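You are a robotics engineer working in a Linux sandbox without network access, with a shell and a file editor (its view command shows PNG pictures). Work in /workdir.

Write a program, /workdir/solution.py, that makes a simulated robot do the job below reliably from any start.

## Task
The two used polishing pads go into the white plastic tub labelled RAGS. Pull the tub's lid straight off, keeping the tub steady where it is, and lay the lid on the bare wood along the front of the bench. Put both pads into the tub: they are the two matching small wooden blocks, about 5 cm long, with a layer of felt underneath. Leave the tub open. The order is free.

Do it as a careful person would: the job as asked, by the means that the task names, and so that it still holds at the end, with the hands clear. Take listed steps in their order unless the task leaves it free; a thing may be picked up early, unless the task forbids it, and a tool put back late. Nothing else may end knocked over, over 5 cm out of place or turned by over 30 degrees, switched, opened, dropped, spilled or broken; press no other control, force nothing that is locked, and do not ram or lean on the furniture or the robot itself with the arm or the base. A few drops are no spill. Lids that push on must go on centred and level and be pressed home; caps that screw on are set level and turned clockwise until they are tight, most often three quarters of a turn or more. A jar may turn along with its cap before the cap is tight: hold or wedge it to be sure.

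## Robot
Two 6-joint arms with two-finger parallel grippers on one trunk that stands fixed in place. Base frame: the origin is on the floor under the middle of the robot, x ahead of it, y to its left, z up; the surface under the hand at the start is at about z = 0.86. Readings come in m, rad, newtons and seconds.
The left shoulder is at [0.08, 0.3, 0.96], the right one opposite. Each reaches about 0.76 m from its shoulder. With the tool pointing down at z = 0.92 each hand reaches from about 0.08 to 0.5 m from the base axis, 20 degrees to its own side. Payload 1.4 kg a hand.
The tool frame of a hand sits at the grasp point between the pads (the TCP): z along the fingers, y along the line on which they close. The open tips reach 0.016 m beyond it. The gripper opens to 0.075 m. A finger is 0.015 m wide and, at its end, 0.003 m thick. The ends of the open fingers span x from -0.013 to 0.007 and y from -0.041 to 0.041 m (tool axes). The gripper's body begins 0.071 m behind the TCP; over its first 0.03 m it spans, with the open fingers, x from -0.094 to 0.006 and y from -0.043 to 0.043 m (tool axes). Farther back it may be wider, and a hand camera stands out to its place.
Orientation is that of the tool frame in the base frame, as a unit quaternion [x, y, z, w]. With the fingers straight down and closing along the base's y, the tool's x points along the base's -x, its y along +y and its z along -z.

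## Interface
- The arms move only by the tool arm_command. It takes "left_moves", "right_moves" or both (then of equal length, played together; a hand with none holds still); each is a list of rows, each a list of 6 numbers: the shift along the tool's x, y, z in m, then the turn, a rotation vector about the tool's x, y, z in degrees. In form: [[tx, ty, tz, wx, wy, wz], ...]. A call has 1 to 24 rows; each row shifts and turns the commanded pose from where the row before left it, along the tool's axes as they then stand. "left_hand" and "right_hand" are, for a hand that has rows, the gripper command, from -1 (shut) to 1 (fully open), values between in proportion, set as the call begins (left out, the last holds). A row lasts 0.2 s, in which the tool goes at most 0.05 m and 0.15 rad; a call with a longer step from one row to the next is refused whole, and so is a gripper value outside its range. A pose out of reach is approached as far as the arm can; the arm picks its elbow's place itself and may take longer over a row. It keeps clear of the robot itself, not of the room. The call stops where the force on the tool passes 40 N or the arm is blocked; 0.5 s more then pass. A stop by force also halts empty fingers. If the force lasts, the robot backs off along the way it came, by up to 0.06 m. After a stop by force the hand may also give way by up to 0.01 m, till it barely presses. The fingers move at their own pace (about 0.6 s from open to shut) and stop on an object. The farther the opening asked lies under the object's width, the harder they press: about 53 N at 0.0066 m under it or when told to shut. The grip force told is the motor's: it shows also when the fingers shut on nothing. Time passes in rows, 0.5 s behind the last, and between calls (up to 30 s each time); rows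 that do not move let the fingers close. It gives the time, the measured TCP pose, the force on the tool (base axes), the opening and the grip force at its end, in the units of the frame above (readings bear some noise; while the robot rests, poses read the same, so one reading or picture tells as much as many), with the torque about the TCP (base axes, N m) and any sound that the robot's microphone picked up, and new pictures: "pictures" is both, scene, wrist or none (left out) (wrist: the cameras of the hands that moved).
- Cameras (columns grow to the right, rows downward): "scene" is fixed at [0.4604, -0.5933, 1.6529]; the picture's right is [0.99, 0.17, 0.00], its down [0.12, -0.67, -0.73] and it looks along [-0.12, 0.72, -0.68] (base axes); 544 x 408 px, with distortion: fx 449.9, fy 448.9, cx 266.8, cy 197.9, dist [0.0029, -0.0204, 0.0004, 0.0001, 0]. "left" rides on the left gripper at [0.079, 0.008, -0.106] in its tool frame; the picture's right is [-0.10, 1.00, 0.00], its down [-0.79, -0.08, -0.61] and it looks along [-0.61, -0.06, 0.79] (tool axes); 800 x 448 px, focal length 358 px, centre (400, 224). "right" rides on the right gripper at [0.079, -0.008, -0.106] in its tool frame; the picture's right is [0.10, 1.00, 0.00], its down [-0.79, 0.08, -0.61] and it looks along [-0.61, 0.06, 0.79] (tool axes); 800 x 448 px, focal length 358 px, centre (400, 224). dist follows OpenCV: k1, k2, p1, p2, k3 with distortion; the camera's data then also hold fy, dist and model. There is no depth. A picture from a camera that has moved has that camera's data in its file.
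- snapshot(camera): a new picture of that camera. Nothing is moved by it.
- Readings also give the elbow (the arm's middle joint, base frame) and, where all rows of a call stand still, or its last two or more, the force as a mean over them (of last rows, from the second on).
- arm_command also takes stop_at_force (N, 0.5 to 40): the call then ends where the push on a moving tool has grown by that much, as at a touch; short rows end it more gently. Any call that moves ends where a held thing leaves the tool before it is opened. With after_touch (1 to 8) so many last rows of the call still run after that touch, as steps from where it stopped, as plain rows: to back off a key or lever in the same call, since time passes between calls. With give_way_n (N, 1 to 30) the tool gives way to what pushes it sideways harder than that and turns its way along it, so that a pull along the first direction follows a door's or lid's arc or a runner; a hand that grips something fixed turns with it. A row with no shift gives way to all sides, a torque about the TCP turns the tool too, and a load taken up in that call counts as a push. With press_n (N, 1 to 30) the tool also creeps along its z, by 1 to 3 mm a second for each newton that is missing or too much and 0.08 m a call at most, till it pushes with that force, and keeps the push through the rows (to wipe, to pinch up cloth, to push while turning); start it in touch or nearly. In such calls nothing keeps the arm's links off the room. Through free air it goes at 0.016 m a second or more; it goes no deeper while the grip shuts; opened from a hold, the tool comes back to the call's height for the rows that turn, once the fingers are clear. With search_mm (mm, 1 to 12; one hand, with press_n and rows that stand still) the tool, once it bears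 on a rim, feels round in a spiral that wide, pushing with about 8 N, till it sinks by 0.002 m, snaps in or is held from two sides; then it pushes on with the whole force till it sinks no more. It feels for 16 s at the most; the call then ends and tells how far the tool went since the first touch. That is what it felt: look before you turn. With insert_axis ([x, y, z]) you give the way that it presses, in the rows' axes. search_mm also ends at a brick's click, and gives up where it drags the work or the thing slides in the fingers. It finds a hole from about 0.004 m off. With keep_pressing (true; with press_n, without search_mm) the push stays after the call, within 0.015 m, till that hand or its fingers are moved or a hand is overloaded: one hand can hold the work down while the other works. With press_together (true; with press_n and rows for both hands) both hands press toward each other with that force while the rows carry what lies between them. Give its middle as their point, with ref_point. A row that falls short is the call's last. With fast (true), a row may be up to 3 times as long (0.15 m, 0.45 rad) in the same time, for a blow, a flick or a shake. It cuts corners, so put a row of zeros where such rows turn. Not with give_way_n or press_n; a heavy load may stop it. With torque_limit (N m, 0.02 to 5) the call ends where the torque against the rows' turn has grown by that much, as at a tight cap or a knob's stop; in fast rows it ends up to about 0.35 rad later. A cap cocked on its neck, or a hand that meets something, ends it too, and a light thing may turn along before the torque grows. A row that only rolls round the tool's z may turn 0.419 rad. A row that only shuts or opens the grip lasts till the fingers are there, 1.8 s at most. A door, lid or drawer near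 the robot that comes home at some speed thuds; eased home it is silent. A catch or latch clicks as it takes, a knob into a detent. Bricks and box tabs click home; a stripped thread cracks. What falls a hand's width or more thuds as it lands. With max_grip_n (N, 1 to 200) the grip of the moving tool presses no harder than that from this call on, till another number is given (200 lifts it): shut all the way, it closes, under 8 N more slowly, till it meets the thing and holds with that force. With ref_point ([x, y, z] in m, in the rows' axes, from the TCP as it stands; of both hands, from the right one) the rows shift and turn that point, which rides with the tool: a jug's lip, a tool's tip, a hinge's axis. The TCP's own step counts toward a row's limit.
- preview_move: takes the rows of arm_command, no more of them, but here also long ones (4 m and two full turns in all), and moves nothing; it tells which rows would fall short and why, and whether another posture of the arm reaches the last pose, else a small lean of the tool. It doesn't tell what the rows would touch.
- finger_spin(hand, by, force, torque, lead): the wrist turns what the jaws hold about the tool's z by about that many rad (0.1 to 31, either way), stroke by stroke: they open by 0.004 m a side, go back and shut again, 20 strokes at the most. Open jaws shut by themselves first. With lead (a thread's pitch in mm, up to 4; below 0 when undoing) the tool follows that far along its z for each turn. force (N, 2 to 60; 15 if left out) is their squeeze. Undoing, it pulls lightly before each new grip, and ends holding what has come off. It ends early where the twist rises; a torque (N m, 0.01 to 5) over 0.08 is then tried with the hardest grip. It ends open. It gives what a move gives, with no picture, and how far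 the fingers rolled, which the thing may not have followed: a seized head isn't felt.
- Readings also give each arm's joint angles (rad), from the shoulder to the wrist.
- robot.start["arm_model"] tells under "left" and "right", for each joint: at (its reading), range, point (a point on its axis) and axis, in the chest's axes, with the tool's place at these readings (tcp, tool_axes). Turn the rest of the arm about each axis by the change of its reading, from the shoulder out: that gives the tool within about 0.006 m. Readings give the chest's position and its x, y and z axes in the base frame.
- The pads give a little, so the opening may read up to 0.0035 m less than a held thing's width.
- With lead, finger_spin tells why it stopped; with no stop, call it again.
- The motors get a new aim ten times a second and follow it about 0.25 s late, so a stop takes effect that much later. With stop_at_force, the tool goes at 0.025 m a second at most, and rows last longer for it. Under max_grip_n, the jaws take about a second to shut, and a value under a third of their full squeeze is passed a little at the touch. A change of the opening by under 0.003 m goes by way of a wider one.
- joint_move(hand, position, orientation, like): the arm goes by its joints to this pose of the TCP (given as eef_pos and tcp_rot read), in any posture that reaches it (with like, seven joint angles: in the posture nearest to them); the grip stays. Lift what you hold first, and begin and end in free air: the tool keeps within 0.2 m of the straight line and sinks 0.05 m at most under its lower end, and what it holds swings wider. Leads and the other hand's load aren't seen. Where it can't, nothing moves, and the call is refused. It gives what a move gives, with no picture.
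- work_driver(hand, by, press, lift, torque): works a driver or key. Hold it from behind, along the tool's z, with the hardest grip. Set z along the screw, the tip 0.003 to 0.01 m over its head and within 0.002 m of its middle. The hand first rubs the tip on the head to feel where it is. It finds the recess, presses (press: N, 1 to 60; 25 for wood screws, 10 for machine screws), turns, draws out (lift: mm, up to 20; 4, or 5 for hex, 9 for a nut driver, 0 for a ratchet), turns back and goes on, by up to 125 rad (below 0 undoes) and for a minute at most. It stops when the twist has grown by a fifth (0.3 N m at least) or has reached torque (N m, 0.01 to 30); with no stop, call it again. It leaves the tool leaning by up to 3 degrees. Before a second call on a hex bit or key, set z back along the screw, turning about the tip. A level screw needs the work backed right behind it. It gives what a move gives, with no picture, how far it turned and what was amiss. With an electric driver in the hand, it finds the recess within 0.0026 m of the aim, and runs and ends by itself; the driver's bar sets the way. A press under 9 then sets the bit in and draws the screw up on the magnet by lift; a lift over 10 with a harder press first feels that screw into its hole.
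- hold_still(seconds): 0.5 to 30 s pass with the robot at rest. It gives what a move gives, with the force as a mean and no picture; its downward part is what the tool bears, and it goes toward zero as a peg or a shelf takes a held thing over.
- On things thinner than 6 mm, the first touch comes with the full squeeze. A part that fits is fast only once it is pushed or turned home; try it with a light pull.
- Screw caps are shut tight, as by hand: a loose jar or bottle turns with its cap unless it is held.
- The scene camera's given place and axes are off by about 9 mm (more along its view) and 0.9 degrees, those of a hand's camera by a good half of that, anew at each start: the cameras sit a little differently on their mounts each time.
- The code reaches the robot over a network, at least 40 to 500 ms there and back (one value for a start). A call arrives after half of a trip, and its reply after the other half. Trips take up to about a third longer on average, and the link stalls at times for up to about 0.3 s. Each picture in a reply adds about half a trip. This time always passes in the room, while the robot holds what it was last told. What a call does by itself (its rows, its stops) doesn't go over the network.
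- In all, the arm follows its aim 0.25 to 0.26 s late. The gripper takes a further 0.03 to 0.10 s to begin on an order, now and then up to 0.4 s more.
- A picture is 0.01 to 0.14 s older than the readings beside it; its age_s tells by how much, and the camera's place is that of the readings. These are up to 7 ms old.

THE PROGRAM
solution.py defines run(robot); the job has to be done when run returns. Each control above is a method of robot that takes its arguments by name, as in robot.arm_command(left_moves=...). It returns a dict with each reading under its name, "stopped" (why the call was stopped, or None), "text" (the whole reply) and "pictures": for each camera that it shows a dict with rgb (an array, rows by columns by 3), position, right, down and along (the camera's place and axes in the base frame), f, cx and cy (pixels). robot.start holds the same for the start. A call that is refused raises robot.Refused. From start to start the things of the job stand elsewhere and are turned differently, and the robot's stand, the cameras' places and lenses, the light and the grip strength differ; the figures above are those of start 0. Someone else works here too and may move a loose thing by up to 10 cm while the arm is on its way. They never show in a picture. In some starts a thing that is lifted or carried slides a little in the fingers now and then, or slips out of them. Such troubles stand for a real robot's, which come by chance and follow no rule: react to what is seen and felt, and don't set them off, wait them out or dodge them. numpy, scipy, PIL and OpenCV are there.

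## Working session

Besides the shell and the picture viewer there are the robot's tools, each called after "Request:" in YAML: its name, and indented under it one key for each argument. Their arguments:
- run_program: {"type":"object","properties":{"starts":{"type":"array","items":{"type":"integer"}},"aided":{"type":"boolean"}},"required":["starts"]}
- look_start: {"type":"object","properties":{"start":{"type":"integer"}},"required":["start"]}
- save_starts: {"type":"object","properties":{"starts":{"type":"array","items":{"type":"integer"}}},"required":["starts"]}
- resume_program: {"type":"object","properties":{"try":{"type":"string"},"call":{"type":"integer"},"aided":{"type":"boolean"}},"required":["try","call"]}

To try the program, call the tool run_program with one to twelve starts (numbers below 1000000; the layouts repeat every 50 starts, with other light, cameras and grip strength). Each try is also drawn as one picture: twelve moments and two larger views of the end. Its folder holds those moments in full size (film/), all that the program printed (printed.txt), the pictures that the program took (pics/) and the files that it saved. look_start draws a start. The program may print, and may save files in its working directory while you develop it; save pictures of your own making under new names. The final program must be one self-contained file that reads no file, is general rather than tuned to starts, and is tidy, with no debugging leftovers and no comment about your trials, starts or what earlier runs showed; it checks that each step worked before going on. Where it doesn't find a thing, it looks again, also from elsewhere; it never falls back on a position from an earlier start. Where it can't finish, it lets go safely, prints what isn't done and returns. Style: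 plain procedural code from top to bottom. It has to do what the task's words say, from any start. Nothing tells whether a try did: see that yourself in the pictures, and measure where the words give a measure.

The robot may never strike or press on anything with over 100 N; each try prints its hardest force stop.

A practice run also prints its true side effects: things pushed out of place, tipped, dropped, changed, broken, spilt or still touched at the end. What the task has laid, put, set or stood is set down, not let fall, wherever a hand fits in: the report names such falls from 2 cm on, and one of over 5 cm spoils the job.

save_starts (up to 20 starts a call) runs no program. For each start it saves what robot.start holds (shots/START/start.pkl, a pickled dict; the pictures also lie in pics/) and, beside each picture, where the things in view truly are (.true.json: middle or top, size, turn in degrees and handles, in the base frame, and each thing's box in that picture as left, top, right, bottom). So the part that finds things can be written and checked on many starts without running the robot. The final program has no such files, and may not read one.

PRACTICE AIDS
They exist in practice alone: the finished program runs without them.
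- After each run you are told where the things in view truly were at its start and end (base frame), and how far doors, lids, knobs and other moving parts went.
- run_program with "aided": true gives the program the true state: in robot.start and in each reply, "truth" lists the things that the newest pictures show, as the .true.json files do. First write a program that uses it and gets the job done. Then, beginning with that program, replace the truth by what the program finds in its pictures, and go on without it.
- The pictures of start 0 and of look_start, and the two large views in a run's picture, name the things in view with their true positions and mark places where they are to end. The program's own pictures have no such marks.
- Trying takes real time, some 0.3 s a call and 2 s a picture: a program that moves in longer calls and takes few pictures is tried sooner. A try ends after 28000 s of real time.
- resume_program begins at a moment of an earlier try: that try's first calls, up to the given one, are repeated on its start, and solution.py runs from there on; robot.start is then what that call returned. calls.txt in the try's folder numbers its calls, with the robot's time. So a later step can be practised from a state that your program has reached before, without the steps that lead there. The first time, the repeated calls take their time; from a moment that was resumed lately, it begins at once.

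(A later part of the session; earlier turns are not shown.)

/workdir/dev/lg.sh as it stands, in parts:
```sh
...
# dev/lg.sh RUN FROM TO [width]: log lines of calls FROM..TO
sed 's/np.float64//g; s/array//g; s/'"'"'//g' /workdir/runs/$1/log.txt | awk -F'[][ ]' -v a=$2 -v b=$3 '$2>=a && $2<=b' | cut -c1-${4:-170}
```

View /workdir/runs/064_start74/film.png

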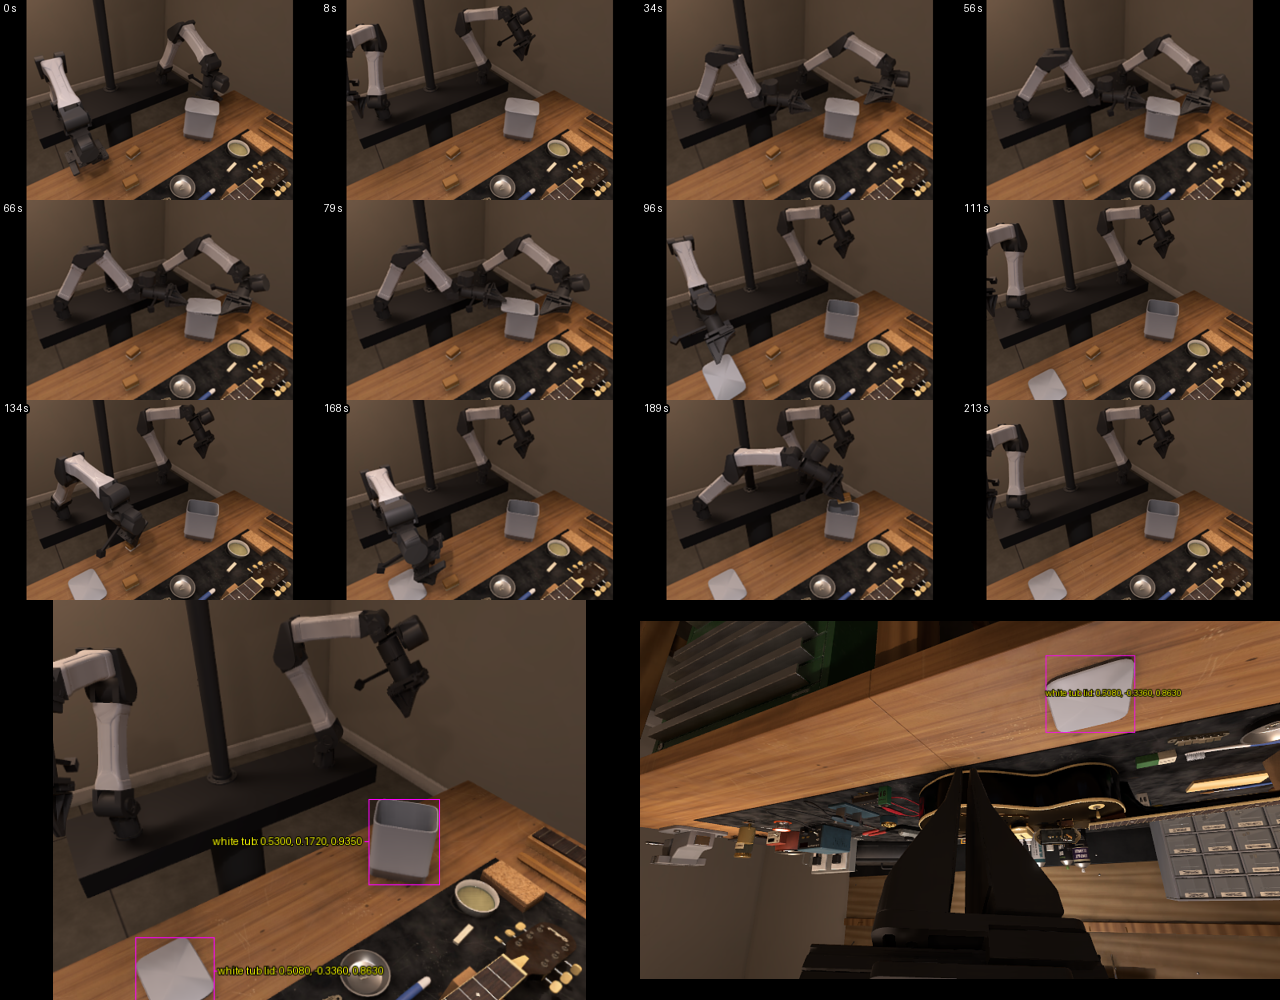

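Request:
run_program:
  starts: [66,67,68,69,70,71,72,73,75,77,78,79]
  aided: true

```text
start 66: the program ran to its end; ended at 262 s after 111 calls; force stops 0; side effects: none; picture: runs/065_start66/film.png
truly, at the start (base frame, m): white tub middle [0.485, 0.048, 0.935], turned -18.0 degrees; felt oil pad middle [0.545, -0.129, 0.874], turned -75.0 degrees; felt wax pad middle [0.412, -0.102, 0.874], turned -20.0 degrees; sanding block middle [0.665, 0.27, 0.878], turned -2.0 degrees; oil dish middle [0.645, 0.18, 0.874], turned -90.0 degrees; first new fret middle [0.617, 0.465, 0.894], slid to 0.0 (shut 0.0, open 0.002); white tub lid middle [0.485, 0.048, 1.014], turned -18.0 degrees; pickup screw middle [0.638, -0.115, 0.869], turned -77.0 degrees; second new fret middle [0.651, 0.465, 0.894], slid to 0.0 (shut 0.0, open 0.002); steel screw dish middle [0.645, -0.115, 0.872], turned -90.0 degrees; pickup screw middle [0.649, -0.118, 0.869], turned -109.0 degrees; practice fingerboard middle [0.695, 0.465, 0.875], turned -90.0 degrees; bone nut blank middle [0.685, 0.095, 0.866], turned -82.0 degrees; fret hammer middle [0.725, 0.375, 0.87], turned 0.0 degrees; old toothbrush middle [0.715, -0.12, 0.871], turned -88.0 degrees; D tuning key middle [0.749, 0.165, 0.905], turned to -0.0 degrees (shut 0.0, open 360.0)
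truly, at the end (base frame, m): white tub middle [0.49, 0.057, 0.935], turned -18.0 degrees; bench front strip top [0.455, -0.65, 0.86], turned -90.0 degrees; felt wax pad middle [0.492, 0.078, 0.88], turned -8.0 degrees; white tub lid middle [0.454, -0.277, 0.863], turned -80.0 degrees; first new fret middle [0.617, 0.465, 0.894], slid to 0.0 (shut 0.0, open 0.002); second new fret middle [0.651, 0.465, 0.894], slid to 0.0 (shut 0.0, open 0.002)
truly, parts that move: first new fret slides from 0 (shut) to 2 (open) mm: 0 at the start, 0 to 0 on the way, 0 at the end; second new fret slides from 0 (shut) to 2 (open) mm: 0 at the start, 0 to 0 on the way, 0 at the end; D tuning key turns from 0 (shut) to 360 (open) degrees: -0 at the start, -0 to -0 on the way, -0 at the end; low E tuning key turns from 0 (shut) to 360 (open) degrees: -0 at the start, -0 to -0 on the way, -0 at the end; A tuning key turns from 0 (shut) to 360 (open) degrees: -0 at the start, -0 to -0 on the way, -0 at the end; B tuning key turns from 0 (shut) to 360 (open) degrees: 0 at the start, 0 to 0 on the way, 0 at the end; pickup selector switch turns from -22 (shut) to 22 (open) degrees: -0 at the start, -0 to -0 on the way, -0 at the end; third new fret slides from 0 (shut) to 2 (open) mm: 0 at the start, 0 to 0 on the way, 0 at the end

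start 67: the program ran to its end; ended at 275 s after 122 calls; force stops 0; side effects: none; picture: runs/065_start67/film.png
truly, at the start (base frame, m): white tub middle [0.461, 0.195, 0.935], turned 167.0 degrees; felt oil pad middle [0.475, -0.159, 0.874], turned 134.0 degrees; felt wax pad middle [0.528, -0.037, 0.874], turned 98.0 degrees; white tub lid middle [0.461, 0.195, 1.014], turned 167.0 degrees; guitar bridge middle [0.645, -0.165, 0.869], turned -10.0 degrees; green buffing compound bar middle [0.703, -0.218, 0.871], turned -84.0 degrees; pickup screw middle [0.638, -0.065, 0.869], turned -77.0 degrees; steel screw dish middle [0.645, -0.065, 0.872], turned -90.0 degrees; gold guitar middle [0.8, -0.251, 0.926], turned -90.0 degrees
truly, at the end (base frame, m): white tub middle [0.467, 0.199, 0.935], turned 168.0 degrees; bench front strip top [0.455, -0.6, 0.86], turned -90.0 degrees; felt oil pad middle [0.429, 0.204, 0.89], turned -125.0 degrees; felt wax pad middle [0.458, 0.19, 0.88], turned 64.0 degrees; white tub lid middle [0.461, -0.336, 0.863], turned 90.0 degrees; first new fret middle [0.617, 0.515, 0.894], slid to 0.0 (shut 0.0, open 0.002); second new fret middle [0.651, 0.515, 0.894], slid to 0.0 (shut 0.0, open 0.002)
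truly, parts that move: low E tuning key turns from 0 (shut) to 360 (open) degrees: -0 at the start, -0 to -0 on the way, -0 at the end; A tuning key turns from 0 (shut) to 360 (open) degrees: -0 at the start, -0 to -0 on the way, -0 at the end; D tuning key turns from 0 (shut) to 360 (open) degrees: -0 at the start, -0 to -0 on the way, -0 at the end; pickup selector switch turns from -22 (shut) to 22 (open) degrees: -0 at the start, -0 to -0 on the way, -0 at the end; first new fret slides from 0 (shut) to 2 (open) mm: 0 at the start, 0 to 0 on the way, 0 at the end; second new fret slides from 0 (shut) to 2 (open) mm: 0 at the start, 0 to 0 on the way, 0 at the end; third new fret slides from 0 (shut) to 2 (open) mm: 0 at the start, 0 to 0 on the way, 0 at the end; high E tuning key turns from 0 (shut) to 360 (open) degrees: 0 at the start, 0 to 0 on the way, 0 at the end

start 68: the program ran to its end; ended at 233 s after 111 calls; force stops 0; side effects: none; picture: runs/065_start68/film.png
truly, at the start (base frame, m): white tub middle [0.497, 0.088, 0.935], turned -120.0 degrees; felt oil pad middle [0.482, -0.079, 0.874], turned 43.0 degrees; felt wax pad middle [0.379, -0.277, 0.874], turned -97.0 degrees; white tub lid middle [0.497, 0.088, 1.014], turned -120.0 degrees; first new fret middle [0.617, 0.465, 0.894], slid to 0.0 (shut 0.0, open 0.002); practice fingerboard middle [0.695, 0.465, 0.875], turned -90.0 degrees
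truly, at the end (base frame, m): white tub middle [0.5, 0.093, 0.935], turned -120.0 degrees; bench front strip top [0.455, -0.65, 0.86], turned -90.0 degrees; felt oil pad middle [0.52, 0.107, 0.88], turned -44.0 degrees; white tub lid middle [0.454, 0.364, 0.863], turned -132.0 degrees
truly, parts that move: first new fret slides from 0 (shut) to 2 (open) mm: 0 at the start, 0 to 0 on the way, 0 at the end; second new fret slides from 0 (shut) to 2 (open) mm: 0 at the start, 0 to 0 on the way, 0 at the end; low E tuning key turns from 0 (shut) to 360 (open) degrees: -0 at the start, -0 to -0 on the way, -0 at the end; A tuning key turns from 0 (shut) to 360 (open) degrees: -0 at the start, -0 to -0 on the way, -0 at the end; third new fret slides from 0 (shut) to 2 (open) mm: 0 at the start, 0 to 0 on the way, 0 at the end; pickup selector switch turns from -22 (shut) to 22 (open) degrees: -0 at the start, -0 to -0 on the way, -0 at the end; D tuning key turns from 0 (shut) to 360 (open) degrees: -0 at the start, -0 to -0 on the way, -0 at the end; high E tuning key turns from 0 (shut) to 360 (open) degrees: 0 at the start, 0 to 0 on the way, 0 at the end

start 69: the program ran to its end; ended at 251 s after 122 calls; force stops 0; side effects: none; picture: runs/065_start69/film.png
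truly, at the start (base frame, m): white tub middle [0.528, -0.015, 0.935], turned -163.0 degrees; felt oil pad middle [0.577, -0.125, 0.874], turned 85.0 degrees; felt wax pad middle [0.421, -0.131, 0.874], turned -103.0 degrees; guitar bridge middle [0.695, -0.215, 0.869], turned -10.0 degrees; white tub lid middle [0.528, -0.015, 1.014], turned -163.0 degrees; steel screw dish middle [0.695, -0.115, 0.872], turned -90.0 degrees; practice fingerboard middle [0.745, 0.465, 0.875], turned -90.0 degrees
truly, at the end (base frame, m): white tub middle [0.529, -0.018, 0.935], turned -161.0 degrees; bench front strip top [0.505, -0.65, 0.86], turned -90.0 degrees; felt oil pad middle [0.504, -0.028, 0.892], turned 34.0 degrees; white tub lid middle [0.502, 0.173, 0.863], turned -89.0 degrees
truly, parts that move: A tuning key turns from 0 (shut) to 360 (open) degrees: -0 at the start, -0 to -0 on the way, -0 at the end; low E tuning key turns from 0 (shut) to 360 (open) degrees: -0 at the start, -0 to -0 on the way, -0 at the end; D tuning key turns from 0 (shut) to 360 (open) degrees: -0 at the start, -0 to -0 on the way, -0 at the end; pickup selector switch turns from -22 (shut) to 22 (open) degrees: -0 at the start, -0 to -0 on the way, -0 at the end; high E tuning key turns from 0 (shut) to 360 (open) degrees: 0 at the start, 0 to 0 on the way, 0 at the end; B tuning key turns from 0 (shut) to 360 (open) degrees: 0 at the start, 0 to 0 on the way, 0 at the end
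Setback: the right camera does not show the pad where it was expected.

start 70: the program ran to its end; ended at 245 s after 115 calls; force stops 0; side effects: none; picture: runs/065_start70/film.png
truly, at the start (base frame, m): white tub middle [0.542, 0.087, 0.935], turned -109.0 degrees; bench front strip top [0.505, -0.55, 0.86], turned -90.0 degrees; felt oil pad middle [0.58, -0.065, 0.874], turned -12.0 degrees; felt wax pad middle [0.457, -0.178, 0.874], turned 122.0 degrees; white tub lid middle [0.542, 0.087, 1.014], turned -109.0 degrees; oil dish middle [0.695, 0.28, 0.874], turned -90.0 degrees; sanding block middle [0.715, 0.37, 0.878], turned -2.0 degrees; guitar bridge middle [0.695, -0.115, 0.869], turned -10.0 degrees; bone nut blank middle [0.735, 0.195, 0.866], turned -82.0 degrees; pickup selector switch middle [0.75, -0.284, 0.967], turned to -0.0 degrees (shut -22.0, open 22.0); green buffing compound bar middle [0.753, -0.168, 0.871], turned -84.0 degrees; D tuning key middle [0.799, 0.265, 0.905], turned to -0.0 degrees (shut 0.0, open 360.0); A tuning key middle [0.799, 0.23, 0.914], turned to -0.0 degrees (shut 0.0, open 360.0); steel screw dish middle [0.695, -0.015, 0.872], turned -90.0 degrees; low E tuning key middle [0.799, 0.195, 0.922], turned to -0.0 degrees (shut 0.0, open 360.0); practice fingerboard middle [0.745, 0.565, 0.875], turned -90.0 degrees
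truly, at the end (base frame, m): white tub middle [0.545, 0.09, 0.935], turned -109.0 degrees; bench front strip top [0.505, -0.55, 0.86], turned -90.0 degrees; felt oil pad middle [0.56, 0.124, 0.878], turned -15.0 degrees; felt wax pad middle [0.533, 0.052, 0.89], turned 89.0 degrees; white tub lid middle [0.507, -0.338, 0.863], turned 178.0 degrees
truly, parts that move: pickup selector switch turns from -22 (shut) to 22 (open) degrees: -0 at the start, -0 to -0 on the way, -0 at the end; D tuning key turns from 0 (shut) to 360 (open) degrees: -0 at the start, -0 to -0 on the way, -0 at the end; A tuning key turns from 0 (shut) to 360 (open) degrees: -0 at the start, -0 to -0 on the way, -0 at the end; low E tuning key turns from 0 (shut) to 360 (open) degrees: -0 at the start, -0 to -0 on the way, -0 at the end; B tuning key turns from 0 (shut) to 360 (open) degrees: 0 at the start, 0 to 0 on the way, 0 at the end; high E tuning key turns from 0 (shut) to 360 (open) degrees: 0 at the start, 0 to 0 on the way, 0 at the end; first new fret slides from 0 (shut) to 2 (open) mm: 0 at the start, 0 to 0 on the way, 0 at the end; G tuning key turns from 0 (shut) to 360 (open) degrees: 0 at the start, 0 to 0 on the way, 0 at the end

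start 71: the program ran to its end; ended at 211 s after 106 calls; force stops 0; side effects: none; picture: runs/065_start71/film.png
truly, at the start (base frame, m): white tub middle [0.487, -0.035, 0.935], turned -140.0 degrees; bench front strip top [0.455, -0.7, 0.86], turned -90.0 degrees; felt oil pad middle [0.472, -0.2, 0.874], turned -175.0 degrees; felt wax pad middle [0.537, -0.166, 0.874], turned 92.0 degrees; guitar bridge middle [0.645, -0.265, 0.869], turned -10.0 degrees; pickup screw middle [0.638, -0.165, 0.869], turned -77.0 degrees; steel screw dish middle [0.645, -0.165, 0.872], turned -90.0 degrees; pickup screw middle [0.649, -0.168, 0.869], turned -109.0 degrees; oil dish middle [0.645, 0.13, 0.874], turned -90.0 degrees; green buffing compound bar middle [0.703, -0.318, 0.871], turned -84.0 degrees; white tub lid middle [0.487, -0.035, 1.014], turned -140.0 degrees; practice fingerboard middle [0.695, 0.415, 0.875], turned -90.0 degrees; pickup selector switch middle [0.7, -0.434, 0.967], turned to -0.0 degrees (shut -22.0, open 22.0); old toothbrush middle [0.715, -0.17, 0.871], turned -88.0 degrees; bone nut blank middle [0.685, 0.045, 0.866], turned -82.0 degrees
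truly, at the end (base frame, m): white tub middle [0.487, -0.036, 0.935], turned -146.0 degrees; bench front strip top [0.455, -0.7, 0.86], turned -90.0 degrees; felt oil pad middle [0.473, -0.044, 0.878], turned -146.0 degrees; white tub lid middle [0.459, 0.173, 0.863], turned -104.0 degrees
truly, parts that move: pickup selector switch turns from -22 (shut) to 22 (open) degrees: -0 at the start, -0 to -0 on the way, -0 at the end; first new fret slides from 0 (shut) to 2 (open) mm: 0 at the start, 0 to 0 on the way, 0 at the end; second new fret slides from 0 (shut) to 2 (open) mm: 0 at the start, 0 to 0 on the way, 0 at the end; low E tuning key turns from 0 (shut) to 360 (open) degrees: -0 at the start, -0 to -0 on the way, -0 at the end; A tuning key turns from 0 (shut) to 360 (open) degrees: -0 at the start, -0 to -0 on the way, -0 at the end; D tuning key turns from 0 (shut) to 360 (open) degrees: -0 at the start, -0 to -0 on the way, -0 at the end

start 72: the program ran to its end; ended at 620 s after 251 calls; force stops 0; side effects: none; picture: runs/065_start72/film.png
truly, at the start (base frame, m): white tub middle [0.529, 0.268, 0.935], turned 162.0 degrees; felt oil pad middle [0.552, 0.041, 0.874], turned -160.0 degrees; felt wax pad middle [0.589, -0.046, 0.874], turned 55.0 degrees; white tub lid middle [0.529, 0.268, 1.014], turned 162.0 degrees; oil dish middle [0.695, 0.28, 0.874], turned -90.0 degrees; sanding block middle [0.715, 0.37, 0.878], turned -2.0 degrees; pickup screw middle [0.699, -0.018, 0.869], turned -109.0 degrees; steel screw dish middle [0.695, -0.015, 0.872], turned -90.0 degrees; bone nut blank middle [0.735, 0.195, 0.866], turned -82.0 degrees
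truly, at the end (base frame, m): white tub middle [0.531, 0.284, 0.935], turned 159.0 degrees; bench front strip top [0.505, -0.55, 0.86], turned -90.0 degrees; felt wax pad middle [0.496, 0.293, 0.878], turned -96.0 degrees; white tub lid middle [0.496, -0.181, 0.863], turned 92.0 degrees
truly, parts that move: pickup selector switch turns from -22 (shut) to 22 (open) degrees: -0 at the start, -0 to -0 on the way, -0 at the end; low E tuning key turns from 0 (shut) to 360 (open) degrees: -0 at the start, -0 to -0 on the way, -0 at the end; A tuning key turns from 0 (shut) to 360 (open) degrees: -0 at the start, -0 to -0 on the way, -0 at the end; D tuning key turns from 0 (shut) to 360 (open) degrees: -0 at the start, -0 to -0 on the way, -0 at the end; G tuning key turns from 0 (shut) to 360 (open) degrees: 0 at the start, 0 to 0 on the way, 0 at the end; high E tuning key turns from 0 (shut) to 360 (open) degrees: 0 at the start, 0 to 0 on the way, 0 at the end; B tuning key turns from 0 (shut) to 360 (open) degrees: 0 at the start, 0 to 0 on the way, 0 at the end; first new fret slides from 0 (shut) to 2 (open) mm: 0 at the start, 0 to 0 on the way, 0 at the end
Setback: the lid has snapped shut again.
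Setback: the right hand did not get hold of the lid.
Setback: the right hand did not get hold of the lid.

start 73: the program ran to its end; ended at 204 s after 105 calls; force stops 0; side effects: none; picture: runs/065_start73/film.png
truly, at the start (base frame, m): white tub middle [0.491, 0.05, 0.935], turned -115.0 degrees; felt oil pad middle [0.498, -0.124, 0.874], turned 135.0 degrees; felt wax pad middle [0.415, -0.104, 0.874], turned -162.0 degrees; oil dish middle [0.645, 0.23, 0.874], turned -90.0 degrees; sanding block middle [0.665, 0.32, 0.878], turned -2.0 degrees; white tub lid middle [0.491, 0.05, 1.014], turned -115.0 degrees; first new fret middle [0.617, 0.515, 0.894], slid to 0.0 (shut 0.0, open 0.002); bone nut blank middle [0.685, 0.145, 0.866], turned -82.0 degrees; pickup screw middle [0.649, -0.068, 0.869], turned -109.0 degrees; steel screw dish middle [0.645, -0.065, 0.872], turned -90.0 degrees; D tuning key middle [0.749, 0.215, 0.905], turned to -0.0 degrees (shut 0.0, open 360.0); practice fingerboard middle [0.695, 0.515, 0.875], turned -90.0 degrees; A tuning key middle [0.749, 0.18, 0.914], turned to -0.0 degrees (shut 0.0, open 360.0); fret hammer middle [0.725, 0.425, 0.87], turned 0.0 degrees; low E tuning key middle [0.749, 0.145, 0.922], turned to -0.0 degrees (shut 0.0, open 360.0); gold guitar middle [0.8, -0.251, 0.926], turned -90.0 degrees
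truly, at the end (base frame, m): white tub middle [0.493, 0.055, 0.935], turned -114.0 degrees; bench front strip top [0.455, -0.6, 0.86], turned -90.0 degrees; felt oil pad middle [0.476, 0.025, 0.878], turned -4.0 degrees; white tub lid middle [0.459, -0.27, 0.863], turned -110.0 degrees; first new fret middle [0.617, 0.515, 0.894], slid to 0.0 (shut 0.0, open 0.002)
truly, parts that move: first new fret slides from 0 (shut) to 2 (open) mm: 0 at the start, 0 to 0 on the way, 0 at the end; D tuning key turns from 0 (shut) to 360 (open) degrees: -0 at the start, -0 to -0 on the way, -0 at the end; A tuning key turns from 0 (shut) to 360 (open) degrees: -0 at the start, -0 to -0 on the way, -0 at the end; low E tuning key turns from 0 (shut) to 360 (open) degrees: -0 at the start, -0 to -0 on the way, -0 at the end; second new fret slides from 0 (shut) to 2 (open) mm: 0 at the start, 0 to 0 on the way, 0 at the end; pickup selector switch turns from -22 (shut) to 22 (open) degrees: -0 at the start, -0 to -0 on the way, -0 at the end; high E tuning key turns from 0 (shut) to 360 (open) degrees: 0 at the start, 0 to 0 on the way, 0 at the end

start 75: the program ran to its end; ended at 241 s after 117 calls; force stops 0; side effects: none; picture: runs/065_start75/film.png
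truly, at the start (base frame, m): white tub middle [0.484, 0.003, 0.935], turned 99.0 degrees; bench front strip top [0.455, -0.7, 0.86], turned -90.0 degrees; felt oil pad middle [0.447, -0.129, 0.874], turned 134.0 degrees; felt wax pad middle [0.531, -0.267, 0.874], turned 53.0 degrees; first new fret middle [0.617, 0.415, 0.894], slid to 0.0 (shut 0.0, open 0.002); guitar bridge middle [0.645, -0.265, 0.869], turned -10.0 degrees; second new fret middle [0.651, 0.415, 0.894], slid to 0.0 (shut 0.0, open 0.002); steel screw dish middle [0.645, -0.165, 0.872], turned -90.0 degrees; sanding block middle [0.665, 0.22, 0.878], turned -2.0 degrees; oil dish middle [0.645, 0.13, 0.874], turned -90.0 degrees; green buffing compound bar middle [0.703, -0.318, 0.871], turned -84.0 degrees; third new fret middle [0.683, 0.415, 0.894], slid to 0.0 (shut 0.0, open 0.002); practice fingerboard middle [0.695, 0.415, 0.875], turned -90.0 degrees; white tub lid middle [0.484, 0.003, 1.014], turned 99.0 degrees; old toothbrush middle [0.715, -0.17, 0.871], turned -88.0 degrees; fret hammer middle [0.725, 0.325, 0.87], turned 0.0 degrees
truly, at the end (base frame, m): white tub middle [0.488, 0.0, 0.935], turned 100.0 degrees; bench front strip top [0.455, -0.7, 0.86], turned -90.0 degrees; white tub lid middle [0.454, 0.213, 0.863], turned 89.0 degrees; first new fret middle [0.617, 0.415, 0.894], slid to 0.0 (shut 0.0, open 0.002); second new fret middle [0.651, 0.415, 0.894], slid to 0.0 (shut 0.0, open 0.002)
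truly, parts that move: first new fret slides from 0 (shut) to 2 (open) mm: 0 at the start, 0 to 0 on the way, 0 at the end; second new fret slides from 0 (shut) to 2 (open) mm: 0 at the start, 0 to 0 on the way, 0 at the end; third new fret slides from 0 (shut) to 2 (open) mm: 0 at the start, 0 to 0 on the way, 0 at the end; D tuning key turns from 0 (shut) to 360 (open) degrees: -0 at the start, -0 to -0 on the way, -0 at the end; A tuning key turns from 0 (shut) to 360 (open) degrees: -0 at the start, -0 to -0 on the way, -0 at the end; low E tuning key turns from 0 (shut) to 360 (open) degrees: -0 at the start, -0 to -0 on the way, -0 at the end; pickup selector switch turns from -22 (shut) to 22 (open) degrees: -0 at the start, -0 to -0 on the way, -0 at the end
Setback: the right camera does not show the pad where it was expected.

start 77: the program ran to its end; ended at 248 s after 115 calls; force stops 0; side effects: none; picture: runs/065_start77/film.png
truly, at the start (base frame, m): white tub middle [0.564, 0.064, 0.935], turned -101.0 degrees; felt oil pad middle [0.523, -0.092, 0.874], turned 165.0 degrees; felt wax pad middle [0.591, -0.125, 0.874], turned 82.0 degrees; oil dish middle [0.695, 0.23, 0.874], turned -90.0 degrees; white tub lid middle [0.564, 0.064, 1.014], turned -101.0 degrees; sanding block middle [0.715, 0.32, 0.878], turned -2.0 degrees; guitar bridge middle [0.695, -0.165, 0.869], turned -10.0 degrees; green buffing compound bar middle [0.753, -0.218, 0.871], turned -84.0 degrees; bone nut blank middle [0.735, 0.145, 0.866], turned -82.0 degrees; second new fret middle [0.701, 0.515, 0.894], slid to 0.0 (shut 0.0, open 0.002); steel screw dish middle [0.695, -0.065, 0.872], turned -90.0 degrees; practice fingerboard middle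 [0.745, 0.515, 0.875], turned -90.0 degrees; D tuning key middle [0.799, 0.215, 0.905], turned to -0.0 degrees (shut 0.0, open 360.0); A tuning key middle [0.799, 0.18, 0.914], turned to -0.0 degrees (shut 0.0, open 360.0); fret hammer middle [0.775, 0.425, 0.87], turned 0.0 degrees; low E tuning key middle [0.799, 0.145, 0.922], turned to -0.0 degrees (shut 0.0, open 360.0)
truly, at the end (base frame, m): white tub middle [0.565, 0.063, 0.935], turned -102.0 degrees; bench front strip top [0.505, -0.6, 0.86], turned -90.0 degrees; white tub lid middle [0.52, 0.301, 0.863], turned -146.0 degrees
truly, parts that move: second new fret slides from 0 (shut) to 2 (open) mm: 0 at the start, 0 to 0 on the way, 0 at the end; D tuning key turns from 0 (shut) to 360 (open) degrees: -0 at the start, -0 to -0 on the way, -0 at the end; A tuning key turns from 0 (shut) to 360 (open) degrees: -0 at the start, -0 to -0 on the way, -0 at the end; low E tuning key turns from 0 (shut) to 360 (open) degrees: -0 at the start, -0 to -0 on the way, -0 at the end; high E tuning key turns from 0 (shut) to 360 (open) degrees: 0 at the start, 0 to 0 on the way, 0 at the end; pickup selector switch turns from -22 (shut) to 22 (open) degrees: -0 at the start, -0 to -0 on the way, -0 at the end

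start 78: the program ran to its end; ended at 245 s after 118 calls; force stops 0; side effects: none; picture: runs/065_start78/film.png
truly, at the start (base frame, m): white tub middle [0.526, 0.101, 0.935], turned 10.0 degrees; bench front strip top [0.505, -0.65, 0.86], turned -90.0 degrees; felt oil pad middle [0.516, -0.067, 0.874], turned 119.0 degrees; felt wax pad middle [0.413, -0.082, 0.874], turned 34.0 degrees; white tub lid middle [0.526, 0.101, 1.014], turned 10.0 degrees; guitar bridge middle [0.695, -0.215, 0.869], turned -10.0 degrees; sanding block middle [0.715, 0.27, 0.878], turned -2.0 degrees; oil dish middle [0.695, 0.18, 0.874], turned -90.0 degrees; steel screw dish middle [0.695, -0.115, 0.872], turned -90.0 degrees; green buffing compound bar middle [0.753, -0.268, 0.871], turned -84.0 degrees; practice fingerboard middle [0.745, 0.465, 0.875], turned -90.0 degrees; bone nut blank middle [0.735, 0.095, 0.866], turned -82.0 degrees; fret hammer middle [0.775, 0.375, 0.87], turned 0.0 degrees; old toothbrush middle [0.765, -0.12, 0.871], turned -88.0 degrees; D tuning key middle [0.799, 0.165, 0.905], turned to -0.0 degrees (shut 0.0, open 360.0); A tuning key middle [0.799, 0.13, 0.914], turned to -0.0 degrees (shut 0.0, open 360.0)
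truly, at the end (base frame, m): white tub middle [0.539, 0.099, 0.935], turned 9.0 degrees; bench front strip top [0.505, -0.65, 0.86], turned -90.0 degrees; white tub lid middle [0.52, -0.241, 0.863], turned -75.0 degrees
truly, parts that move: D tuning key turns from 0 (shut) to 360 (open) degrees: -0 at the start, -0 to -0 on the way, -0 at the end; A tuning key turns from 0 (shut) to 360 (open) degrees: -0 at the start, -0 to -0 on the way, -0 at the end; low E tuning key turns from 0 (shut) to 360 (open) degrees: -0 at the start, -0 to -0 on the way, -0 at the end; pickup selector switch turns from -22 (shut) to 22 (open) degrees: -0 at the start, -0 to -0 on the way, -0 at the end; first new fret slides from 0 (shut) to 2 (open) mm: 0 at the start, 0 to 0 on the way, 0 at the end; high E tuning key turns from 0 (shut) to 360 (open) degrees: 0 at the start, 0 to 0 on the way, 0 at the end; B tuning key turns from 0 (shut) to 360 (open) degrees: 0 at the start, 0 to 0 on the way, 0 at the end

start 79: the program ran to its end; ended at 232 s after 116 calls; force stops 0; side effects: none; picture: runs/065_start79/film.png
truly, at the start (base frame, m): white tub middle [0.513, 0.145, 0.935], turned 93.0 degrees; felt oil pad middle [0.406, -0.235, 0.874], turned 159.0 degrees; felt wax pad middle [0.443, -0.111, 0.874], turned -76.0 degrees; white tub lid middle [0.513, 0.145, 1.014], turned 93.0 degrees; sanding block middle [0.665, 0.27, 0.878], turned -2.0 degrees; oil dish middle [0.645, 0.18, 0.874], turned -90.0 degrees; practice fingerboard middle [0.695, 0.465, 0.875], turned -90.0 degrees; fret hammer middle [0.725, 0.375, 0.87], turned 0.0 degrees
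truly, at the end (base frame, m): white tub middle [0.514, 0.148, 0.935], turned 93.0 degrees; bench front strip top [0.455, -0.65, 0.86], turned -90.0 degrees; felt oil pad middle [0.503, 0.161, 0.878], turned -118.0 degrees; felt wax pad middle [0.522, 0.116, 0.89], turned 110.0 degrees; white tub lid middle [0.451, -0.374, 0.863], turned 10.0 degrees
truly, parts that move: first new fret slides from 0 (shut) to 2 (open) mm: 0 at the start, 0 to 0 on the way, 0 at the end; second new fret slides from 0 (shut) to 2 (open) mm: 0 at the start, 0 to 0 on the way, 0 at the end; low E tuning key turns from 0 (shut) to 360 (open) degrees: -0 at the start, -0 to -0 on the way, -0 at the end; A tuning key turns from 0 (shut) to 360 (open) degrees: -0 at the start, -0 to -0 on the way, -0 at the end; D tuning key turns from 0 (shut) to 360 (open) degrees: -0 at the start, -0 to -0 on the way, -0 at the end; pickup selector switch turns from -22 (shut) to 22 (open) degrees: -0 at the start, -0 to -0 on the way, -0 at the end; high E tuning key turns from 0 (shut) to 360 (open) degrees: 0 at the start, 0 to 0 on the way, 0 at the end
```

```bash
cd /workdir; for d in runs/063_* runs/065_*; do echo -n "$d "; grep -h " end " $d/log.txt | sed 's/.*end //; s/y-\?[0-9]*t/t/g' | cut -c1-170; done; grep -v "settle\|grasp\|release\|sight\|pads\|search" runs/065_start72/log.txt | sed 's/oil pad.*w \[/w [/; s/array//g; s/np.float64//g; s/'"'"'//g' | cut -c1-190 | head -130
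```

```text
runs/063_start55 ite tub:[0.479, 0.125, 0.935]t0 tub lid:[0.476, -0.133, 0.863]t0 oil pad:[0.467, 0.117, 0.88]t90 wax pad:[0.495, 0.142, 0.89]t90
runs/063_start58 ite tub:[0.545, 0.137, 0.935]t0 tub lid:[0.503, 0.335, 0.863]t0 oil pad:[0.565, 0.155, 0.89]t90 wax pad:[0.527, 0.157, 0.89]t90
runs/063_start59 ite tub:[0.537, 0.089, 0.935]t0 tub lid:[0.505, 0.324, 0.863]t0 oil pad:[0.529, 0.087, 0.88]t90 wax pad:[0.575, 0.11, 0.89]t90
runs/063_start60 ite tub:[0.524, 0.232, 0.935]t0 tub lid:[0.507, 0.045, 0.863]t0 oil pad:[0.512, 0.259, 0.905]t21 wax pad:[0.516, 0.227, 0.878]t0
runs/063_start61 ite tub:[0.482, 0.177, 0.935]t0 tub lid:[0.458, -0.38, 0.863]t0 oil pad:[0.471, 0.16, 0.878]t180 wax pad:[0.504, 0.163, 0.893]t51
runs/063_start62 ite tub:[0.548, 0.151, 0.935]t0 tub lid:[0.505, -0.258, 0.863]t0 oil pad:[0.554, 0.135, 0.878]t0 wax pad:[0.557, 0.173, 0.878]t0
runs/063_start74 ite tub:[0.525, 0.17, 0.935]t0 tub lid:[0.525, 0.17, 1.014]t0 oil pad:[0.58, -0.203, 0.874]t0 wax pad:[0.469, -0.132, 0.874]t0
runs/063_start76 ite tub:[0.51, 0.13, 0.935]t0 tub lid:[0.514, -0.301, 0.863]t0 oil pad:[0.497, 0.14, 0.88]t90 wax pad:[0.528, 0.115, 0.878]t0
runs/065_start66 ite tub:[0.49, 0.057, 0.935]t0 tub lid:[0.454, -0.277, 0.863]t0 oil pad:[0.509, 0.042, 0.88]t90 wax pad:[0.492, 0.078, 0.88]t90
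runs/065_start67 ite tub:[0.467, 0.199, 0.935]t0 tub lid:[0.461, -0.336, 0.863]t0 oil pad:[0.429, 0.204, 0.89]t90 wax pad:[0.458, 0.19, 0.88]t90
runs/065_start68 ite tub:[0.5, 0.093, 0.935]t0 tub lid:[0.454, 0.364, 0.863]t0 oil pad:[0.52, 0.107, 0.88]t90 wax pad:[0.504, 0.07, 0.88]t90
runs/065_start69 ite tub:[0.529, -0.018, 0.935]t0 tub lid:[0.502, 0.173, 0.863]t0 oil pad:[0.504, -0.028, 0.892]t41 wax pad:[0.556, -0.016, 0.878]t0
runs/065_start70 ite tub:[0.545, 0.09, 0.935]t0 tub lid:[0.507, -0.338, 0.863]t0 oil pad:[0.56, 0.124, 0.878]t0 wax pad:[0.533, 0.052, 0.89]t90
runs/065_start71 ite tub:[0.487, -0.036, 0.935]t0 tub lid:[0.459, 0.173, 0.863]t0 oil pad:[0.473, -0.044, 0.878]t0 wax pad:[0.525, -0.02, 0.89]t90
runs/065_start72 ite tub:[0.531, 0.284, 0.935]t0 tub lid:[0.496, -0.181, 0.863]t0 oil pad:[0.561, 0.285, 0.88]t90 wax pad:[0.496, 0.293, 0.878]t0
runs/065_start73 ite tub:[0.493, 0.055, 0.935]t0 tub lid:[0.459, -0.27, 0.863]t0 oil pad:[0.476, 0.025, 0.878]t180 wax pad:[0.51, 0.072, 0.88]t90
runs/065_start75 ite tub:[0.488, 0.0, 0.935]t0 tub lid:[0.454, 0.213, 0.863]t0 oil pad:[0.48, -0.016, 0.88]t90 wax pad:[0.501, 0.016, 0.878]t0
runs/065_start77 ite tub:[0.565, 0.063, 0.935]t0 tub lid:[0.52, 0.301, 0.863]t0 oil pad:[0.571, 0.09, 0.878]t0 wax pad:[0.554, 0.032, 0.89]t90
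runs/065_start78 ite tub:[0.539, 0.099, 0.935]t0 tub lid:[0.52, -0.241, 0.863]t0 oil pad:[0.541, 0.076, 0.878]t0 wax pad:[0.536, 0.116, 0.88]t90
runs/065_start79 ite tub:[0.514, 0.148, 0.935]t0 tub lid:[0.451, -0.374, 0.863]t0 oil pad:[0.503, 0.161, 0.878]t0 wax pad:[0.522, 0.116, 0.89]t90
[2 t=3] look_for_tub
[5 t=9] look_over_bench
[7 t=14]   plan 0.63 right {right: (71, skew, 0, pitch, -0.06, roll, 1, shift, 0.0, half, 0.047), left: (-109, skew, 51, pitch, 0.3, roll, -1, shift, -0.0, half, 0.047)}
[7 t=14] brace_tub
[16 t=39]   after brace_tub ite tub:[0.529, 0.268, 0.935]y162t0 tub lid:[0.529, 0.268, 1.014]y162t0 w [0.0041, 0.0041]
[16 t=39] loosen_lid
[22 t=55]   press {left: ([-0.7, -1.1, -2.6]), right: ([-0. ,  0.3,  0.4])} {left: ([-1.,  2., -0.]), right: ([-2., -5.,  0.])}
[23 t=57]   press {left: ([-2. , -1.7, -4.8]), right: ([-0.1,  0.9,  0.5])} {left: ([2., 6., 0.]), right: ([-4., -8.,  0.])}
[24 t=59]    ! None pop
[24 t=59]   grip right 0.011 -> 0.0111 0.1 true tcp [0.508 0.211 1.001]
[25 t=60]   grip right 0.018 -> 0.0179 0.0 true tcp [0.508 0.211 1.004]
[26 t=62]   press {left: ([-1. ,  0.1, -3.6]), right: ([ 0. , -0.1,  5. ])} {left: ([-3., -1., -1.]), right: ([ 1., -1., -0.])}
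[27 t=65]   press {left: ([-0.2,  1.7, -2.7]), right: ([ 0.7, -0.8,  3.4])} {left: ([-2., -2., -0.]), right: ([-2., -1.,  0.])}
[28 t=65]   after loosen_lid ite tub:[0.531, 0.271, 0.935]y162t0 tub lid:[0.531, 0.271, 1.017]y162t3 w [0.0041, 0.018]
[29 t=67]   grip right 0.004 -> 0.0039 0.0 true tcp [0.509 0.21  1.002]
[30 t=69] draw_lid
[36 t=80]    ! None snap
[36 t=80]   grip right 0 -> 0.0065 8.4 true tcp [0.507 0.214 1.016]
[37 t=82]   grip right 0.026 -> 0.0265 0.1 true tcp [0.507 0.214 1.016]
[37 t=82]   SETBACK in draw_lid the lid has snapped shut again
[38 t=82]   after draw_lid ite tub:[0.532, 0.273, 0.935]y161t0 tub lid:[0.532, 0.273, 1.015]y161t0 w [0.0041, 0.0265]
[38 t=82] look_for_tub
[43 t=96] look_over_bench
[45 t=102]   plan 1.43 right {right: (71, skew, 0, pitch, -0.06, roll, 1, shift, -0.014, half, 0.047), left: (-109, skew, 51, pitch, 0.3, roll, -1, shift, 0.014, half, 0.047)}
[45 t=102] brace_tub
[54 t=126]   after brace_tub ite tub:[0.532, 0.273, 0.935]y161t0 tub lid:[0.532, 0.273, 1.015]y161t0 w [0.0041, 0.0049]
[54 t=126] loosen_lid
[60 t=144]   press {left: ([-0.4, -0.5, -1.4]), right: ([-0.4, -0. ,  1.1])} {left: ([-3., -0., -1.]), right: ([ 3., -0.,  0.])}
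[61 t=146]    ! None pop
[61 t=146]   press {left: ([-0.7, -3.2, -2. ]), right: ([-2.3,  1.5,  1.1])} {left: ([1., 3., 0.]), right: ([-3., -5.,  1.])}
[62 t=148]   grip right 0.012 -> 0.0116 0.1 true tcp [0.52  0.213 1.011]
[63 t=150]   press {left: ([ 0. , -1.2, -0.9]), right: ([-2.6,  0.9,  5.1])} {left: ([2., 1., 1.]), right: ([ 6.,  3., -1.])}
[64 t=152]   press {left: ([ 0.4,  0.5, -0.5]), right: ([-1.1, -0.7,  3.9])} {left: ([-2., -1., -2.]), right: ([-5., -3.,  1.])}
[65 t=152]   after loosen_lid ite tub:[0.53, 0.279, 0.935]y156t0 tub lid:[0.53, 0.279, 1.015]y161t0 w [0.0041, 0.0117]
[66 t=154]   grip right 0.004 -> 0.0034 0.1 true tcp [0.522 0.212 1.011]
[67 t=156] draw_lid
[72 t=165]   grip right 0 -> 0.0 2.6 true tcp [0.523 0.214 1.012]
[73 t=167]   grip right 0.026 -> 0.026 0.1 true tcp [0.524 0.214 1.014]
[73 t=167]   SETBACK in draw_lid the right hand did not get hold of the lid
[74 t=167]   after draw_lid ite tub:[0.53, 0.28, 0.935]y157t0 tub lid:[0.53, 0.28, 1.015]y162t0 w [0.0041, 0.026]
[74 t=167] look_for_tub
[80 t=183] look_over_bench
[90 t=224] brace_tub
[100 t=251]   after brace_tub ite tub:[0.53, 0.28, 0.935]y157t0 tub lid:[0.53, 0.28, 1.015]y162t0 w [0.0041, 0.0041]
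[100 t=251] push_lid_back
[111 t=274]   after push_lid_back ite tub:[0.53, 0.28, 0.935]y157t0 tub lid:[0.53, 0.28, 1.015]y162t0 w [0.0041, 0.0041]
[111 t=274] lid_juts_out
[115 t=284]   grip right 0 -> 0.0 11.9 true tcp [0.503 0.21  1.013]
[116 t=286]   grip right 0.026 -> 0.026 0.0 true tcp [0.502 0.211 1.014]
[116 t=286] draw_lid
[122 t=297]   grip right 0 -> 0.0 10.4 true tcp [0.51  0.226 1.014]
[123 t=300]   grip right 0.026 -> 0.026 0.0 true tcp [0.511 0.225 1.014]
[123 t=300]   SETBACK in draw_lid the right hand did not get hold of the lid
[124 t=300]   after draw_lid ite tub:[0.531, 0.284, 0.935]y158t0 tub lid:[0.531, 0.284, 1.015]y164t0 w [0.0041, 0.026]
[124 t=300] look_for_tub
[131 t=318] look_over_bench
[141 t=358] brace_tub
[151 t=384]   after brace_tub ite tub:[0.531, 0.284, 0.935]y158t0 tub lid:[0.531, 0.284, 1.015]y164t0 w [0.0041, 0.0041]
[151 t=384] push_lid_back
[159 t=401]   after push_lid_back ite tub:[0.531, 0.284, 0.935]y158t0 tub lid:[0.531, 0.284, 1.015]y160t0 w [0.0041, 0.0041]
[159 t=401] lid_juts_out
[165 t=414]   grip right 0 -> 0.0 10.7 true tcp [0.507 0.214 1.01 ]
[166 t=416]   grip right 0.026 -> 0.026 0.1 true tcp [0.507 0.214 1.011]
[166 t=416] draw_lid
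[171 t=426]   grip right 0 -> 0.0061 14.0 true tcp [0.51  0.23  1.014]
[176 t=436]   grip right 0.026 -> 0.0262 0.4 true tcp [0.5   0.21  1.024]
[177 t=436]   after draw_lid ite tub:[0.533, 0.286, 0.935]y159t0 tub lid:[0.521, 0.266, 1.014]y161t1 w [0.0041, 0.0262]
[177 t=436] lift_lid
[183 t=446]   grip right 0 -> 0.006 56.8 true tcp [0.509 0.225 1.012]
[187 t=455]   after lift_lid ite tub:[0.533, 0.286, 0.935]y159t0 tub lid:[0.521, 0.27, 1.049]y162t1 w [0.0041, 0.006]
[187 t=455] lay_lid
[189 t=462]   lay at [ 0.492 -0.18   0.   ] strip 0.492
[192 t=472]   grip right 0.026 -> 0.0258 0.1 true tcp [ 0.459 -0.2    0.906]
[196 t=478]   after lay_lid ite tub:[0.533, 0.286, 0.935]y159t0 tub lid:[0.496, -0.181, 0.863]y92t0 w [0.0041, 0.0258]
[196 t=478] look_for_tub
[198 t=484] look_over_bench
[200 t=489] pick_pad
[211 t=520]   grip left 0 -> 0.0512 55.6 true tcp [0.556 0.03  0.892]
[212 t=520]   held ite tub:[0.533, 0.286, 0.935]y159t0 tub lid:[0.496, -0.181, 0.863]y92t0 oil pad:[0.557, 0.043, 0.875]y-159t0 wax pad:[0.589, -0.046, 0.874]y55t0
[214 t=523]   after pick_pad ite tub:[0.533, 0.286, 0.935]y159t0 tub lid:[0.496, -0.181, 0.863]y92t0 w [0.0512, 0.0039]
[214 t=523] stow_pad
[219 t=541]    ! None thud
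[219 t=541]   grip left 0.064 -> 0.0639 0.0 true tcp [0.522 0.27  1.015]
[221 t=543]   after stow_pad ite tub:[0.533, 0.286, 0.935]y159t0 tub lid:[0.496, -0.181, 0.863]y92t0 w [0.0639, 0.0039]
[221 t=543] look_for_tub
[224 t=549] look_over_bench
[226 t=554] pick_pad
[235 t=581]   grip left 0 -> 0.0513 56.3 true tcp [ 0.584 -0.058  0.886]
[236 t=581]   held ite tub:[0.533, 0.286, 0.935]y159t0 tub lid:[0.496, -0.181, 0.863]y92t0 oil pad:[0.561, 0.285, 0.88]y-13t90 wax pad:[0.588, -0.048, 0.874]y56t0
[238 t=584]   after pick_pad ite tub:[0.533, 0.286, 0.935]y159t0 tub lid:[0.496, -0.181, 0.863]y92t0 w [0.0513, 0.0039]
[238 t=584] stow_pad
[244 t=601]    ! None thud
[244 t=601]   grip left 0.064 -> 0.0643 0.0 true tcp [0.524 0.274 1.02 ]
[246 t=603]   after stow_pad ite tub:[0.531, 0.284, 0.935]y159t0 tub lid:[0.496, -0.181, 0.863]y92t0 w [0.0643, 0.0039]
[246 t=603] look_for_tub
[248 t=607] look_over_bench
[251 t=620] end ite tub:[0.531, 0.284, 0.935]y159t0 tub lid:[0.496, -0.181, 0.863]y92t0 oil pad:[0.561, 0.285, 0.88]y-13t90 wax pad:[0.496, 0.293, 0.878]y-96t0
```

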